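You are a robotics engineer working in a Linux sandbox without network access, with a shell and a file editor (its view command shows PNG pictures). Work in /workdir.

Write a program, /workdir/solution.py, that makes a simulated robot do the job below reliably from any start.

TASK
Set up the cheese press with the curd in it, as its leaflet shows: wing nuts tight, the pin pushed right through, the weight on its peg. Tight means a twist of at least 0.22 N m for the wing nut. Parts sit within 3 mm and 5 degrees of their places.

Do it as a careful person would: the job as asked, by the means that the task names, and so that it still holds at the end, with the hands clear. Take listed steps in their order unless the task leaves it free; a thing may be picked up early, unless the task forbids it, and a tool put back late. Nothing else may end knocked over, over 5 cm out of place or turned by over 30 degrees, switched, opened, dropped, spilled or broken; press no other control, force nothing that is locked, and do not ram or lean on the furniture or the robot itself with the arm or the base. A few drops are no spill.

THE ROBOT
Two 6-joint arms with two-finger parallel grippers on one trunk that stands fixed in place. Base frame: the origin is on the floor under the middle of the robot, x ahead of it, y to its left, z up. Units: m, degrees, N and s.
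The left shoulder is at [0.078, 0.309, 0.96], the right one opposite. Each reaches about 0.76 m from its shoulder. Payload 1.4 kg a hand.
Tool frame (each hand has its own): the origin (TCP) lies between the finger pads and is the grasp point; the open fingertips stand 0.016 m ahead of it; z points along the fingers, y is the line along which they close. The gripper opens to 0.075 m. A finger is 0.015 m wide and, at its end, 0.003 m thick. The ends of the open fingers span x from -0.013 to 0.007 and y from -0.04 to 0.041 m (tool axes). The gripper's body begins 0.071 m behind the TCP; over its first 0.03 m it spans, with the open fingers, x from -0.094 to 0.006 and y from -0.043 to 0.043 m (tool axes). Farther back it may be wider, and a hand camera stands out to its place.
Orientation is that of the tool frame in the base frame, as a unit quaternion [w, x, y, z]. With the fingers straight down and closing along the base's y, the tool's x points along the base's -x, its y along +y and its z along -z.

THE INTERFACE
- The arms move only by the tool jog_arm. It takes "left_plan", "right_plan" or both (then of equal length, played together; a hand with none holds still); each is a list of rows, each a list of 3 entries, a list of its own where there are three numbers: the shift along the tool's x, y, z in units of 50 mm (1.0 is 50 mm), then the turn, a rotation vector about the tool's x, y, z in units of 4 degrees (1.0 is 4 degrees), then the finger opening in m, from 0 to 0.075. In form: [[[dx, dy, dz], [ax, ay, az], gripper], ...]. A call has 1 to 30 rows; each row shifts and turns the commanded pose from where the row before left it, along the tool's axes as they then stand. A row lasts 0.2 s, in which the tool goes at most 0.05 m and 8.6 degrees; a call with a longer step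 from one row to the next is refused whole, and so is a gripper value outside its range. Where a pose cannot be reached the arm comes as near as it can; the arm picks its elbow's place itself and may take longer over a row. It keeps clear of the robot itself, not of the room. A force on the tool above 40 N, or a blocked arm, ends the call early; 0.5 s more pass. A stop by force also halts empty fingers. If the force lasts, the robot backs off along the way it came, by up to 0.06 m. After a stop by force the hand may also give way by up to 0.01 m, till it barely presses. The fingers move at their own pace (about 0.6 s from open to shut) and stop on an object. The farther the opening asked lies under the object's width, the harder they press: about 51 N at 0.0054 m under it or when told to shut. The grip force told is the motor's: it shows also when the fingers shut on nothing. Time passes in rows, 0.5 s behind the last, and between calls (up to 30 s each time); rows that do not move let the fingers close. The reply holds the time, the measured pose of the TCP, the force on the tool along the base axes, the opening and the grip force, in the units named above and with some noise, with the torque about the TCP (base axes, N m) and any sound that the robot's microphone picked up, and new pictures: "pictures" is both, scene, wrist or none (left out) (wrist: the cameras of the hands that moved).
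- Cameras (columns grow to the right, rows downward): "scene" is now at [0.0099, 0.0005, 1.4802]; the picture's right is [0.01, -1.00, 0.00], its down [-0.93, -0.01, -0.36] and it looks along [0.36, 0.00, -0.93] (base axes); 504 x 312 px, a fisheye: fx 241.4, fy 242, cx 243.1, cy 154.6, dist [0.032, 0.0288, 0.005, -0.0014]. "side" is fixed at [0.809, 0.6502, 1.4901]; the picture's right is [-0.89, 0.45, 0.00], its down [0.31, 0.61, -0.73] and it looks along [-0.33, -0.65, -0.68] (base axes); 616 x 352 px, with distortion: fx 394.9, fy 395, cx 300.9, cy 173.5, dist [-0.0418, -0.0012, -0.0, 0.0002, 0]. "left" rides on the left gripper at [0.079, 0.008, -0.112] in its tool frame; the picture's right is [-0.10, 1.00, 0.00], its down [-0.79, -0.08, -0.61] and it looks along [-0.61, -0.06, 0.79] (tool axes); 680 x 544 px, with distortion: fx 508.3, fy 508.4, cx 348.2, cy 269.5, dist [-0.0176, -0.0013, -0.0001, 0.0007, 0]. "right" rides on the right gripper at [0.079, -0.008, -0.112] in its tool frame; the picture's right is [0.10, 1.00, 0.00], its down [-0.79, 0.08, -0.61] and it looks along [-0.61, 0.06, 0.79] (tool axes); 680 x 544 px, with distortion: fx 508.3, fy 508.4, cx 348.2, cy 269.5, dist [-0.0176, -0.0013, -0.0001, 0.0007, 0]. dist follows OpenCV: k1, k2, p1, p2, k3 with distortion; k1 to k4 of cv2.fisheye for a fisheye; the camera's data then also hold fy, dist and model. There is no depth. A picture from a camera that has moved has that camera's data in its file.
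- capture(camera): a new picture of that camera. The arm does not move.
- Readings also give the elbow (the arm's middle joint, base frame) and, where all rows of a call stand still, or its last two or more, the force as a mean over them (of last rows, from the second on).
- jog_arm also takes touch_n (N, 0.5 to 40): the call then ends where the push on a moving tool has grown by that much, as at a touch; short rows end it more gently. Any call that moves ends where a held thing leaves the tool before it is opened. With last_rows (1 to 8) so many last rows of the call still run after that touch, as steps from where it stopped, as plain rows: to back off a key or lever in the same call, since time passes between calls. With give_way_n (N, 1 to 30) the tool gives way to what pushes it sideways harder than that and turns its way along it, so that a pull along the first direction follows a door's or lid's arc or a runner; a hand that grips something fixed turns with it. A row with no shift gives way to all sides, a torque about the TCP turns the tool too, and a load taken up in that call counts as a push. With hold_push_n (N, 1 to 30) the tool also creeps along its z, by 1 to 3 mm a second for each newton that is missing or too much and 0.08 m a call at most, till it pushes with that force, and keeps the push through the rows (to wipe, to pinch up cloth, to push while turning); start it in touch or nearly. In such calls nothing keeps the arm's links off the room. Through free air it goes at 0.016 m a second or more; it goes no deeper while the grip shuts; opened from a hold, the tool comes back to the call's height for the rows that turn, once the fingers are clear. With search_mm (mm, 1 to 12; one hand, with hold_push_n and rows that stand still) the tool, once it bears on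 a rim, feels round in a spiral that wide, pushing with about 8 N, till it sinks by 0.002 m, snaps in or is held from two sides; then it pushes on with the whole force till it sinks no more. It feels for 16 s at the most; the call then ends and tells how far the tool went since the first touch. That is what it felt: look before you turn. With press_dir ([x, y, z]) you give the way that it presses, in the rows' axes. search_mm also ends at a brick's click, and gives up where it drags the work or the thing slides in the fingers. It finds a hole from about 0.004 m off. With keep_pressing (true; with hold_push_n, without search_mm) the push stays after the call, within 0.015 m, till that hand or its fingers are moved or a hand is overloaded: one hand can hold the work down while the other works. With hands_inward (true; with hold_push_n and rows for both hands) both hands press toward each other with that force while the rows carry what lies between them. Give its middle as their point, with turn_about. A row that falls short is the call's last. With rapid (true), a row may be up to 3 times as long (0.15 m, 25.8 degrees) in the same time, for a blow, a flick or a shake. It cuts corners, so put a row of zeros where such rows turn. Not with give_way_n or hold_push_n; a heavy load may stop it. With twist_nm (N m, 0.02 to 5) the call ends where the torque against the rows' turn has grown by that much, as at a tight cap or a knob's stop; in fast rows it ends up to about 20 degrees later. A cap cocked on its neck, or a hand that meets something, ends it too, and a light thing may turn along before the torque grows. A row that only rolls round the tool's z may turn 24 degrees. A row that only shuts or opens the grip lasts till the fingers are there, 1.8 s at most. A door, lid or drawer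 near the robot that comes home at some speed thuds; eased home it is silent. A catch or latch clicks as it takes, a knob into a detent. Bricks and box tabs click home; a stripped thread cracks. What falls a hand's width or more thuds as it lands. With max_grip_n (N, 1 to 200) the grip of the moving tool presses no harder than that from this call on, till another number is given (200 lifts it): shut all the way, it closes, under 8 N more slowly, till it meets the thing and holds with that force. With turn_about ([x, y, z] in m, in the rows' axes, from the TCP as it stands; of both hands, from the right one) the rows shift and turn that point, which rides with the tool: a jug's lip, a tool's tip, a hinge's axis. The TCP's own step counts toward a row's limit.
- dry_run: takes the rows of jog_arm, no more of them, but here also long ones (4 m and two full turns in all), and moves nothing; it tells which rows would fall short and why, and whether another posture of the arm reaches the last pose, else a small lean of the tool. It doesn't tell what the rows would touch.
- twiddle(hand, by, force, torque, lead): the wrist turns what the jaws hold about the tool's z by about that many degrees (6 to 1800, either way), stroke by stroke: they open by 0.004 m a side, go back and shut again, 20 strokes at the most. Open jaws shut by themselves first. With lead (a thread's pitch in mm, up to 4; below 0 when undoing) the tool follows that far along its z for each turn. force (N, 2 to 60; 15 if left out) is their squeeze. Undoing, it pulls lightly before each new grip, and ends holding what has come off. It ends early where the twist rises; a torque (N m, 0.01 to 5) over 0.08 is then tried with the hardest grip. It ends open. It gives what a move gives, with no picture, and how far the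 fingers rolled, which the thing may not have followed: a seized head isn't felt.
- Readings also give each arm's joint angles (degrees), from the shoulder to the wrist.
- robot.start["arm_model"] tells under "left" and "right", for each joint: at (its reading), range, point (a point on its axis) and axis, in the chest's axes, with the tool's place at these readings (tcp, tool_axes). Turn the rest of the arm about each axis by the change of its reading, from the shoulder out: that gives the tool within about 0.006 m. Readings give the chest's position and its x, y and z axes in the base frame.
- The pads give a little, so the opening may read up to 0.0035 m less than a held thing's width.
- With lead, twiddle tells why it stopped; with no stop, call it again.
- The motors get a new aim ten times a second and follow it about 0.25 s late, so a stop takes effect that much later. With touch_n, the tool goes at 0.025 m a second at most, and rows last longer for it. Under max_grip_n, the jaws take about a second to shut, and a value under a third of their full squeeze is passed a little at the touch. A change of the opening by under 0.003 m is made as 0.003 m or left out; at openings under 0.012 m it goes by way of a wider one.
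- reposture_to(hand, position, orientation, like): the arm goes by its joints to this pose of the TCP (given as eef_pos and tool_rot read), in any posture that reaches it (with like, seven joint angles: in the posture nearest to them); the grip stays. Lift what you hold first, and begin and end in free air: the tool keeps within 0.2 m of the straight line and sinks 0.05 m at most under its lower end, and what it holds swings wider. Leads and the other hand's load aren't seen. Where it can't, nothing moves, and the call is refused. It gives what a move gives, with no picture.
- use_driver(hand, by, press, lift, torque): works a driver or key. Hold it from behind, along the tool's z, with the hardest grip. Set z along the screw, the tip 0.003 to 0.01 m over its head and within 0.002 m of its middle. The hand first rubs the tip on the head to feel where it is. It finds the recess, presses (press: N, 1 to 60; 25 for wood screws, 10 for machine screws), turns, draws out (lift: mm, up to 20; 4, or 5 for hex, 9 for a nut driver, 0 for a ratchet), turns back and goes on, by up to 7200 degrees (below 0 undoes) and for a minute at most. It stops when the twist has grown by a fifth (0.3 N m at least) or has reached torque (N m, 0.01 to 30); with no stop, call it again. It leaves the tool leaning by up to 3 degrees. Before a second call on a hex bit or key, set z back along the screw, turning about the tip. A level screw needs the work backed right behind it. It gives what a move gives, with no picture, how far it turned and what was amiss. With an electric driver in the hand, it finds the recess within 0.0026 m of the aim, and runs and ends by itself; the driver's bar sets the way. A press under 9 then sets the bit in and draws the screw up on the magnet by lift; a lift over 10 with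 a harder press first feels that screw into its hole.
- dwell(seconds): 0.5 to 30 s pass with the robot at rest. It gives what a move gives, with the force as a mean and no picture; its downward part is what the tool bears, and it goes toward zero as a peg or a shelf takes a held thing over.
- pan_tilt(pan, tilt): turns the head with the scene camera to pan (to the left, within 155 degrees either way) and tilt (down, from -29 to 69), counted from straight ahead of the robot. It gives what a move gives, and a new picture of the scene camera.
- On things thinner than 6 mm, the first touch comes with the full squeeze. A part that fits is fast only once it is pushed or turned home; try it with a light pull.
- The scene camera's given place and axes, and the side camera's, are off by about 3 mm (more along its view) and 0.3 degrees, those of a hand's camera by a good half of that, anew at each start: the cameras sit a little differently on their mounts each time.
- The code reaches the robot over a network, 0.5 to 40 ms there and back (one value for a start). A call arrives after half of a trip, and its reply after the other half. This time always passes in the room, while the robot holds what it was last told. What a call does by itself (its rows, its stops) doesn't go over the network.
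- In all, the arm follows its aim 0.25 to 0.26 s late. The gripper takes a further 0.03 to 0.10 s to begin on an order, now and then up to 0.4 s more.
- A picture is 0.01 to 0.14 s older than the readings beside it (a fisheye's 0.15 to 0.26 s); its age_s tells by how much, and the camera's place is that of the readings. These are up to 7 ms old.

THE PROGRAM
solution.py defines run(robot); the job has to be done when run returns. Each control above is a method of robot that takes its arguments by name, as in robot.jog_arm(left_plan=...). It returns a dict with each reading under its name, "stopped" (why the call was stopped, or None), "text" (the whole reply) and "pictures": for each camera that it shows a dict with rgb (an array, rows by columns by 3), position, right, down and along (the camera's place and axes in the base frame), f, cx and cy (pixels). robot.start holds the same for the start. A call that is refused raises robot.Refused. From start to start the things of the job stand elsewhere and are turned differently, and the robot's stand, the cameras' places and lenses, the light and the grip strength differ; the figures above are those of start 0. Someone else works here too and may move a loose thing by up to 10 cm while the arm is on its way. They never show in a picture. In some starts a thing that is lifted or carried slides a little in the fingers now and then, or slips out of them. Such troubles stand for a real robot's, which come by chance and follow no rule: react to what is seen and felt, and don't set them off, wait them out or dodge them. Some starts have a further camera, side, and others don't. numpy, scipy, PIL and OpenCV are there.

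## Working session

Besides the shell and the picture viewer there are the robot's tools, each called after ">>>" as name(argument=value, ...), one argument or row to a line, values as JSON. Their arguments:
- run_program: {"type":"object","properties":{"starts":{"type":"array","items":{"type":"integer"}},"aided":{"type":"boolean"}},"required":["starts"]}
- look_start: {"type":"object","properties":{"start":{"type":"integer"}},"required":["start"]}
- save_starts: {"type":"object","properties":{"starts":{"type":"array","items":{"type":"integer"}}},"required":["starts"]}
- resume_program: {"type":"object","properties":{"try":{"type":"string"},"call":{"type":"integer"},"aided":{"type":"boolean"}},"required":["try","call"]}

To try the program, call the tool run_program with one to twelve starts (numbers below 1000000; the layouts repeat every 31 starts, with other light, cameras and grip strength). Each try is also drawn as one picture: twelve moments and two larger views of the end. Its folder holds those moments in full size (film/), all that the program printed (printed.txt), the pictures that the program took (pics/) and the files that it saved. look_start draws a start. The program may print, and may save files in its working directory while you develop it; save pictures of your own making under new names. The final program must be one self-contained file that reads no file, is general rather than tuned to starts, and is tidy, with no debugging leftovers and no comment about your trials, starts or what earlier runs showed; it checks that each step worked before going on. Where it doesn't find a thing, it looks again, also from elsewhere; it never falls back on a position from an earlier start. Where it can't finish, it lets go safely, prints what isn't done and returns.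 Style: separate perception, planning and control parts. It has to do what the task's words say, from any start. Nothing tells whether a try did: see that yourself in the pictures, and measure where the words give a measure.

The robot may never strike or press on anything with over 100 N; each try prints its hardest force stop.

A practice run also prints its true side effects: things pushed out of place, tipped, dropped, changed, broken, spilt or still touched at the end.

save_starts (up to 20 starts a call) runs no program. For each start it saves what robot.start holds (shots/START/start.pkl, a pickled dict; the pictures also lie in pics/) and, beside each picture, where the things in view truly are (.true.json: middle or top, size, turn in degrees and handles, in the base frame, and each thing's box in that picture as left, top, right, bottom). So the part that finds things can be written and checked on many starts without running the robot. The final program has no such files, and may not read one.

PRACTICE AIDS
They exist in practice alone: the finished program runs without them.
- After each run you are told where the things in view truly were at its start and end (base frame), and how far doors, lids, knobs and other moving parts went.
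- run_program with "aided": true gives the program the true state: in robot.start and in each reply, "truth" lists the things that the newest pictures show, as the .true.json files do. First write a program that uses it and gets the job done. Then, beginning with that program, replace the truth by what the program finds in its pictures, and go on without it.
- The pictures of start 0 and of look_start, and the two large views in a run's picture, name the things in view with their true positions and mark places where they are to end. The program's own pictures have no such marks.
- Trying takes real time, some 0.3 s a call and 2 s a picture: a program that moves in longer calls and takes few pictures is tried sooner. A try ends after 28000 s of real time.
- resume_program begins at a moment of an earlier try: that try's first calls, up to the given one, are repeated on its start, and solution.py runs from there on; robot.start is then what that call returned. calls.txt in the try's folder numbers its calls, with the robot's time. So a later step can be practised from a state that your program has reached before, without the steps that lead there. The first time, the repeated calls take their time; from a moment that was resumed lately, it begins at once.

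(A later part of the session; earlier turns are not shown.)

```bash
cd /workdir/tmp && export OMP_NUM_THREADS=1 OPENBLAS_NUM_THREADS=1 && python3 q5.py 28:curd 0:curd 0:plunger 11:plunger && cp a.png b.png && python3 q4.py 15:lever 18:lever 5:lever 29:dish 29:pillar 3:pillar && python3 -c "
import cv2,numpy as np
a,b=cv2.imread('a.png'),cv2.imread('b.png'); b=cv2.copyMakeBorder(b,0,0,0,a.shape[1]-b.shape[1],0); cv2.imwrite('a.png',np.vstack([a,b]))"
```

```text
(no output)
```

View /workdir/tmp/a.png

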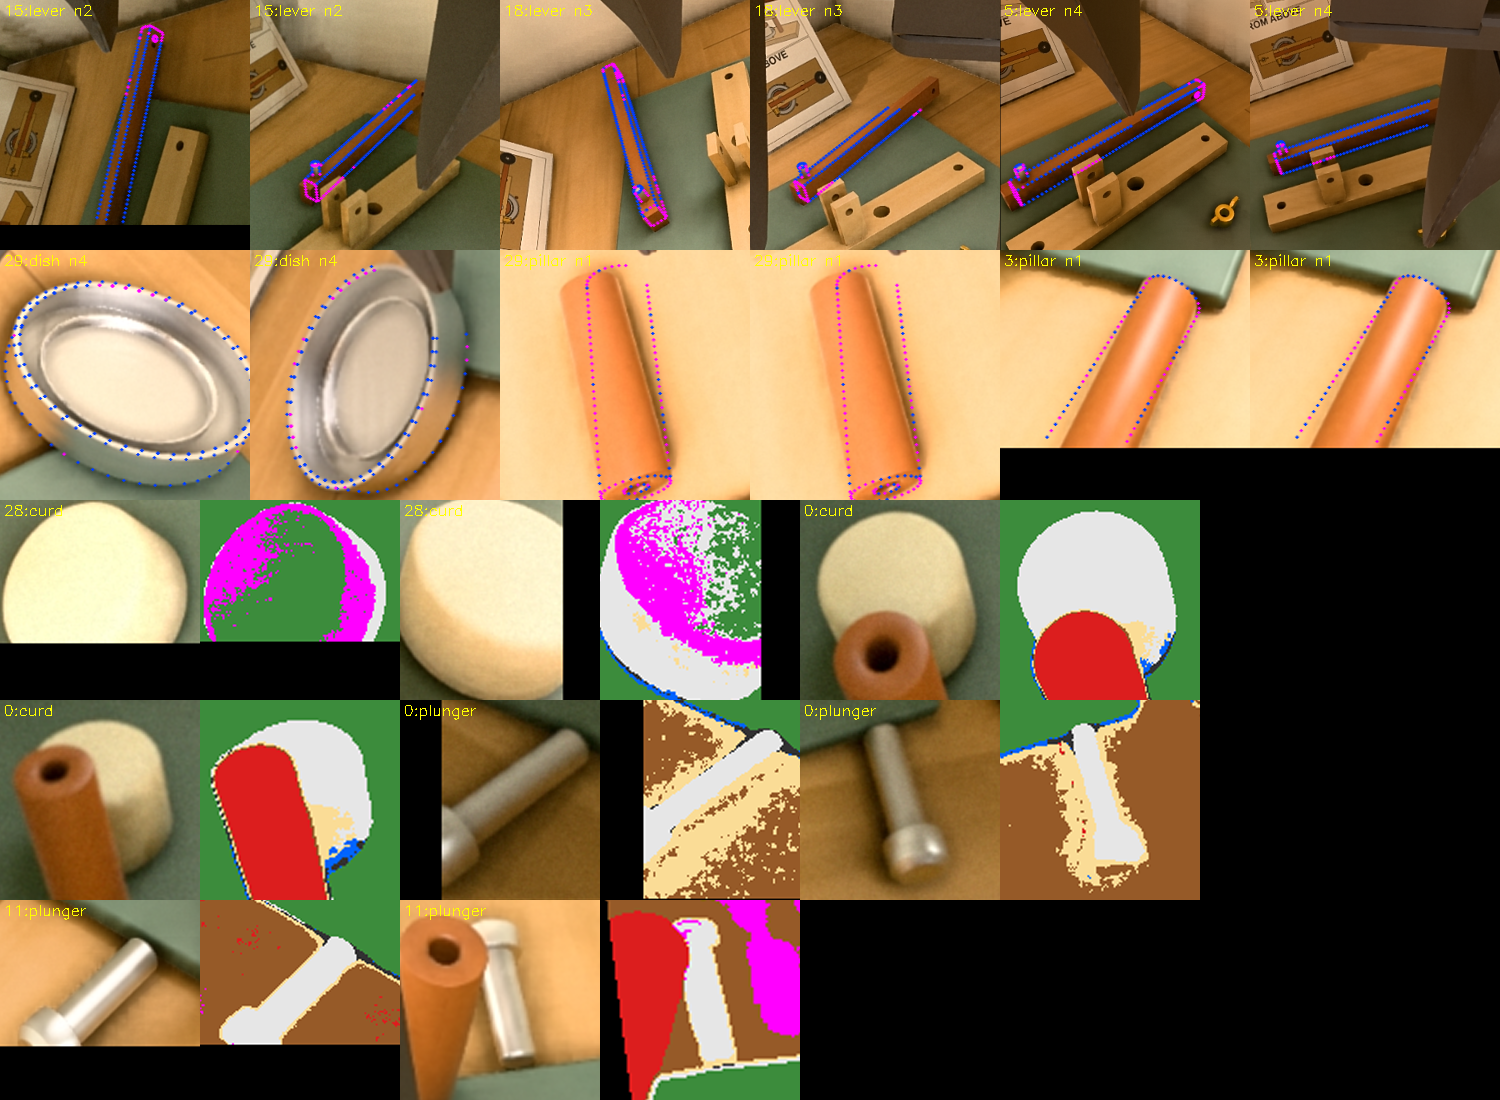

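```bash
cd /workdir && python3 - <<'E'
p='src/00_head.py'; s=open(p).read()
s=s.replace('''    Marks are small spots of another stuff that tell which way round the shape lies.
    """

    def __init__(self, solids, holes=(), step=4, marks=()):
        self.solids, self.step, step = solids, step * MM, step * MM
''','''    Marks are small spots of another stuff that tell which way round the shape lies. A shiny shape
    has its stuff's colour only where it faces up.
    """

    def __init__(self, solids, holes=(), step=4, marks=(), shiny=False):
        self.solids, self.shiny, self.step, step = solids, shiny, step * MM, step * MM
''')
s=s.replace("solids[0].stuff or solids[-1].stuff","solids[0].stuff")
open(p,'w').write(s)
p='src/10_parts.py'; s=open(p).read()
s=s.replace('''Shape([Tube(13.8, 0, 48), Tube(22, 48, 58, "grey", soft=3)], step=2.5)''','''Shape([Tube(13.8, 0, 48, "grey"), Tube(22, 48, 58, "grey", soft=3)], step=2.5, shiny=True)''')
s=s.replace("LEVER_PEG = 105","LEVER_PEG = 95")
open(p,'w').write(s)
p='src/22_view.py'; s=open(p).read()
s=s.replace('''        labels[(self.rgb[..., 0] > 250) & (self.rgb[..., 2] < 200)] = STUFFS.index("glare")
''','''        labels[(self.rgb[..., 0] > 250) & (labels != STUFFS.index("red"))] = STUFFS.index("glare")
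        labels[(self.rgb[..., 1] > 236) | (self.rgb[..., 2] > 200)] = STUFFS.index("grey")
''')
open(p,'w').write(s)
p='src/24_search.py'; s=open(p).read()
s=s.replace('''        skin, share = at_most(shape.tinted[np.sum((eye - shape.tinted[:, 0]) * shape.tinted[:, 1], axis=1) > 0], count)
''','''        shown = np.sum((eye - shape.tinted[:, 0]) * shape.tinted[:, 1], axis=1) > 0
        if shape.shiny:
            shown &= spin(self.view.pose() @ poses[0], shape.tinted[:, 1])[:, 2] > 0.2
        skin, share = at_most(shape.tinted[shown], count)
''')
s=s.replace('''        inner, outer = (at_most(probes[pick], 60)[0]
                        for pick in (gaps < MM, (shape.distance(local) > 0.005) & (gaps < 0.012)))
''','''        if shape.shiny:
            gaps[shape.distance(carry(inverse(rest), probes + 0.014 * Z)) < 0] = 1
        inner, outer = (at_most(probes[pick], 60)[0]
                        for pick in (gaps < MM, (shape.distance(local) > 0.005) & (gaps < 0.012)))
''')
s=s.replace('''            axes = {"nut": [X, -X], "base": [Z], "bridge": [Z], "lever": [X, Y, Z], "mould": [X]}.get(kind, [])
''','''            axes = {"nut": [X, -X], "base": [Z], "bridge": [Z], "lever": [X, Y, Z]}.get(kind, [X])
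            axes = [] if kind in EITHER_END + ("board", "holder") else axes
''')
open(p,'w').write(s)
E
./build.sh; cat > tmp/dims.py <<'E'
"""dims.py kind: coordinate search of a shape's sizes over many found things"""
from sv import *
import lib,importlib
def hexa(r,h): return Hull([(r*np.cos(a),r*np.sin(a),z) for a in np.arange(6)*60*DEG for z in (0,h)],'brass')
B={'lever':(dict(w=7,h=22,pd=7,ph=38,px=95,hx=-103,hz=11,hd=6.4),lambda w,h,pd,ph,px,hx,hz,hd:Shape([box(both(115),both(w),(0,h),'red'),Tube(pd,h,ph,at=(px,0,0))],[Tube(hd,-w,w,at=(hx,0,hz),axis=Y)],step=2)),
 'weight':(dict(d=44,h=28,b=9),lambda d,h,b:Shape([Tube(d,0,h,'dark',bore=b)],step=2)),
 'pin':(dict(r=9.3,h=18,d=6,l=37),lambda r,h,d,l:Shape([hexa(r,h),Tube(d,-l,0,'brass')],step=2)),
 'plunger':(dict(d=13.8,l=48,D=22,s=3),lambda d,l,D,s:Shape([Tube(d,0,l,'grey'),Tube(D,l,58,'grey',soft=s)],step=2)),
 'dish':(dict(D=100,b=95,f=3,R=73,r=69,h=8,H=18),lambda D,b,f,R,r,h,H:Shape([Tube(D,0,H,'grey',bore=b),Tube(b,0,f,'grey'),Tube(R,f,h,'grey',bore=r)],step=4)),
 'curd':(dict(D=54,h=40,s=3),lambda D,h,s:Shape([Tube(D,0,h,'grey',soft=s)])),
 'follower':(dict(D=58,h=12,d=28,H=26,s=.8),lambda D,h,d,H,s:Shape([Tube(D,0,h,'red',soft=s),Tube(d,h,H,'red',soft=s)],step=3)),
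 'mould':(dict(D=67,b=59.8,H=52,f=4),lambda D,b,H,f:Shape([Tube(D,0,H,'grey',bore=b),Tube(60,0,f,'grey')],step=4)),
 'pillar':(dict(D=26,H=92,b=9.2),lambda D,H,b:Shape([Tube(D,0,H,'red',bore=b)],step=2)),
 'holder':(dict(a=15,h=16,d=15),lambda a,h,d:Shape([box(both(a),both(a),(0,h),'pale')],[Tube(d,0,h)],step=2)),
}
def nut(D,h,b,z0,x1,z1,z2,x3,z3,z4,t):
    o=((7,z0),(x1,z1),(x1,z2),(x3,z3),(7,z4))
    return Shape([Tube(D,0,h,'brass',bore=b)]+[Hull([(s*x,y,z) for x,z in o for y in both(t)],'brass') for s in(1,-1)],step=1.5)
B['nut']=(dict(D=17,h=11,b=8.2,z0=3.5,x1=18.3,z1=12,z2=16.5,x3=14.5,z3=17.8,z4=10.5,t=1.7),nut)
def fit(kind,data,steps=(1,.5,.25)):
    P,make=B[kind]; P=dict(P)
    def total(sh):
        a=b=0
        for t,V,others in data:
            t.shape=sh
            for m in matches_of(V,[t],others,3): a+=m.weights@np.max(m.clear*np.exp(-0.5*(m.offsets/0.9)**2),axis=1); b+=m.weights.sum()
        return a/b
    for st in steps:
        sh=make(**P)
        for t,V,others in data: t.shape=sh; t.assume(t.pose(),FREE); adjust(V,[t],[t.error],others,(4,3))
        best=total(sh)
        for k in P:
            for sg in(1,-1):
                while True:
                    Q=dict(P); Q[k]=round(Q[k]+sg*st,2); v=total(make(**Q))
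                    if v<=best or Q[k]<=0 and k=='s': break
                    P,best=Q,v
    print(kind,len(data),'%.2f'%best,P,flush=True)
if __name__=='__main__':
    kinds=sys.argv[1:]; D={k:[] for k in kinds}
    for s in (6,8,9,12,14,20,1,2,16,21):
        start,sc,views=found(s)
        for k in kinds:
            for t in sc.all(k):
                ms=sorted(matches_of(views[1:],[t],sc.things,3),key=lambda m:-m.weights.sum())[:3]
                if support(ms)>0.45: D[k].append((t,[m.view for m in ms],[o for o in sc.things if o is not t and o.kind not in('board',)and norm(o.middle()-t.middle())<0.15]))
    for k in kinds: fit(k,D[k])
E
cd tmp; bash all.sh; export OMP_NUM_THREADS=1 OPENBLAS_NUM_THREADS=1; (timeout 100 python3 dims.py lever weight pin holder pillar >o1 2>&1 & timeout 100 python3 dims.py plunger dish curd follower mould >o2 2>&1; wait); cat o1 o2
```

```text
4 cpu 40 212 | lever f0.44 **22mm tilt 1/0 yaw 179, nut f0.42
6 cpu 33 218 | 
8 cpu 35 221 | plunger f0.60 **4mm tilt 7/0 yaw 0
9 cpu 35 221 | 
12 cpu 36 221 | plunger f0.55 **1mm tilt 7/0 yaw 0
14 cpu 33 221 | nut f0.56 **76mm tilt 1/0 yaw 85, plunger f0.44 **3mm tilt 7/0 yaw 0
15 cpu 33 221 | 
18 cpu 33 221 | plunger f0.49
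20 cpu 33 222 | 
26 cpu 34 224 | nut f0.43, holder MISSING
28 cpu 33 224 | holder MISSING
29 cpu 36 224 | nut f0.45
0 cpu 36 214 | plunger f0.31 **718mm tilt 85/85 yaw 0
1 cpu 36 219 | 
2 cpu 33 222 | 
3 cpu 37 222 | 
5 cpu 35 222 | 
7 cpu 34 222 | plunger f0.48
11 cpu 32 222 | 
16 cpu 33 222 | plunger f0.38 **836mm tilt 85/0 yaw 0
19 cpu 31 223 | plunger f0.52 **5mm tilt 7/0 yaw 0
21 cpu 32 223 | 
27 cpu 35 223 | plunger f0.49
30 cpu 36 223 | nut f0.49
lever 10 0.85 {'w': 7, 'h': 22, 'pd': 8.25, 'ph': 37.5, 'px': 97, 'hx': -103.25, 'hz': 11.25, 'hd': 5.9}
weight 10 0.80 {'d': 43.25, 'h': 28, 'b': 9.25}
pin 10 0.68 {'r': 9.3, 'h': 18, 'd': 5.75, 'l': 36}
holder 10 0.86 {'a': 14, 'h': 16, 'd': 15}
pillar 20 0.78 {'D': 25.5, 'H': 92, 'b': 8.95}
plunger 8 0.56 {'d': 13.8, 'l': 45, 'D': 22, 's': 2.75}
dish 10 0.76 {'D': 100.5, 'b': 94.75, 'f': 11.5, 'R': 73, 'r': 69, 'h': 8, 'H': 17.75}
curd 10 0.89 {'D': 54, 'h': 38.25, 's': 3}
follower 10 0.77 {'D': 58, 'h': 11.75, 'd': 27.75, 'H': 25.5, 's': 1.05}
mould 10 0.73 {'D': 67.5, 'b': 59.8, 'H': 52, 'f': 4}
```

```bash
cd /workdir && python3 - <<'E'
p='src/10_parts.py'; s=open(p).read()
s=s.replace("LEVER_PEG = 95","LEVER_PEG = 97").replace("Tube(7, 22, 38, at=(LEVER_PEG","Tube(8, 22, 38, at=(LEVER_PEG")
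s=s.replace('Tube(13.8, 0, 48, "grey"), Tube(22, 48, 58,','Tube(13.8, 0, 45, "grey"), Tube(22, 45, 58,').replace("box(both(15), both(15), (0, 16)","box(both(14), both(14), (0, 16)")
s=s.replace('Tube(44, 0, 28, "dark", bore=9)','Tube(44, 0, 28, "dark", bore=9.2, soft=0.8)').replace('Tube(26, 0, 92, "red", bore=9.2)','Tube(25.7, 0, 92, "red", bore=9.2)')
open(p,'w').write(s)
p='src/15_chain.py'; s=open(p).read()
s=s.replace("stand=lambda: np.eye(4)","stand=pose_of")
open(p,'w').write(s)
E
./build.sh; cd tmp; cat > q6.py <<'E'
from sv import *
start=pickle.load(open('/workdir/shots/4/start.pkl','rb')); c=Chain(start,'left'); print(c.foot,c.limits.T/DEG)
ys=np.arange(-130,131,5)
for z in (0.76,0.89,0.93):
  for r in (0.25,0.3,0.35,0.4,0.43,0.46,0.49,0.52,0.55):
    q=c.solve(pose_of(tool_axes(ys*DEG-0.7,0),c.foot*[1,1,0]+[r*np.cos(.7),-r*np.sin(.7),z])); sp=c.spare(q)/DEG; ok=ys[sp>3]
    print(z,r,'yaws',(ok.min(),ok.max(),len(ok)) if len(ok) else None,'q0',np.round(q[26]/DEG),'q90',np.round(q[44]/DEG))
for r,p in((0.42,0),(0.5,25)):
    q=c.solve(pose_of(tool_axes(0,p*DEG),[0.06+r,0.3,0.9])); S=c.screws(q); t=c.tool(q)[:3,3]; J=S[:3]+np.cross(S[3:].T,t).T
    print(J*np.array([0.42,1.35,1.15,1.0,0.8,0.9])*DEG/MM)
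E
python3 q6.py
```

```text
[0.06 0.3  0.92] [[-148.  -88.    2.  -88.    2. -118.]
 [ 173.  118.  175.   88.  178.  118.]]
0.76 0.25 yaws (np.int64(-120), np.int64(120), 49) q0 [ 40.  26. 129.  25.  90.   0.] q90 [ 30.  20. 139.  21.  90.  80.]
0.76 0.3 yaws (np.int64(-120), np.int64(120), 49) q0 [ 40.  34. 115.  31.  90.   0.] q90 [ 32.  27. 126.  26.  90.  82.]
0.76 0.35 yaws (np.int64(-120), np.int64(120), 49) q0 [ 40.  42. 100.  38.  90.   0.] q90 [ 33.  35. 113.  32.  90.  83.]
0.76 0.4 yaws (np.int64(-120), np.int64(120), 49) q0 [40. 51. 83. 46. 90.  0.] q90 [34. 43. 97. 39. 90. 84.]
0.76 0.43 yaws (np.int64(-120), np.int64(120), 49) q0 [40. 58. 70. 53. 90.  0.] q90 [34. 49. 87. 44. 90. 84.]
0.76 0.46 yaws (np.int64(-115), np.int64(115), 47) q0 [40. 66. 53. 61. 90.  0.] q90 [35. 55. 75. 50. 90. 85.]
0.76 0.49 yaws (np.int64(-115), np.int64(115), 38) q0 [40. 83. 19. 78. 90.  0.] q90 [35. 62. 61. 57. 90. 85.]
0.76 0.52 yaws (np.int64(-115), np.int64(115), 16) q0 [nan nan nan nan nan nan] q90 [35. 73. 39. 68. 90. 85.]
0.76 0.55 yaws None q0 [nan nan nan nan nan nan] q90 [nan nan nan nan nan nan]
0.89 0.25 yaws (np.int64(-120), np.int64(120), 49) q0 [ 40.   8. 116.  55.  90.   0.] q90 [ 30.  -0. 126.  54.  90.  80.]
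0.89 0.3 yaws (np.int64(-120), np.int64(120), 49) q0 [ 40.  19. 103.  58.  90.   0.] q90 [ 32.  10. 114.  56.  90.  82.]
0.89 0.35 yaws (np.int64(-120), np.int64(120), 49) q0 [40. 29. 88. 62. 90.  0.] q90 [ 33.  21. 101.  59.  90.  83.]
0.89 0.4 yaws (np.int64(-120), np.int64(120), 49) q0 [40. 41. 69. 70. 90.  0.] q90 [34. 31. 85. 64. 90. 84.]
0.89 0.43 yaws (np.int64(-120), np.int64(120), 49) q0 [40. 50. 54. 76. 90.  0.] q90 [34. 38. 74. 68. 90. 84.]
0.89 0.46 yaws (np.int64(-115), np.int64(115), 34) q0 [40. 64. 26. 89. 90.  0.] q90 [35. 46. 61. 73. 90. 85.]
0.89 0.49 yaws (np.int64(-115), np.int64(115), 14) q0 [nan nan nan nan nan nan] q90 [35. 57. 41. 82. 90. 85.]
0.89 0.52 yaws None q0 [nan nan nan nan nan nan] q90 [nan nan nan nan nan nan]
0.89 0.55 yaws None q0 [nan nan nan nan nan nan] q90 [nan nan nan nan nan nan]
0.93 0.25 yaws (np.int64(-120), np.int64(120), 49) q0 [ 40.   6. 110.  64.  90.   0.] q90 [ 30.  -3. 119.  64.  90.  80.]
0.93 0.3 yaws (np.int64(-120), np.int64(120), 49) q0 [40. 17. 97. 67. 90.  0.] q90 [ 32.   8. 108.  65.  90.  82.]
0.93 0.35 yaws (np.int64(-120), np.int64(120), 49) q0 [40. 28. 81. 71. 90.  0.] q90 [33. 19. 94. 67. 90. 83.]
0.93 0.4 yaws (np.int64(-120), np.int64(120), 49) q0 [40. 41. 61. 79. 90.  0.] q90 [34. 30. 78. 72. 90. 84.]
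0.93 0.43 yaws (np.int64(-120), np.int64(120), 38) q0 [40. 51. 42. 87. 90.  0.] q90 [34. 37. 66. 76. 90. 84.]
0.93 0.46 yaws (np.int64(-115), np.int64(115), 14) q0 [nan nan nan nan nan nan] q90 [35. 47. 51. 83. 90. 85.]
0.93 0.49 yaws None q0 [nan nan nan nan nan nan] q90 [nan nan nan nan nan nan]
0.93 0.52 yaws None q0 [nan nan nan nan nan nan] q90 [nan nan nan nan nan nan]
0.93 0.55 yaws None q0 [nan nan nan nan nan nan] q90 [nan nan nan nan nan nan]
[[-0.   -1.41 -4.84 -4.19  0.    0.  ]
 [-3.08  0.    0.    0.    2.32 -0.69]
 [ 0.   -9.42 -4.18  0.77  0.    0.  ]]
[[ -0.    -1.41  -5.3   -4.12  -0.     0.  ]
 [ -3.67   0.     0.     0.     2.32  -0.69]
 [  0.   -11.31  -6.27  -1.08   0.     0.  ]]
```

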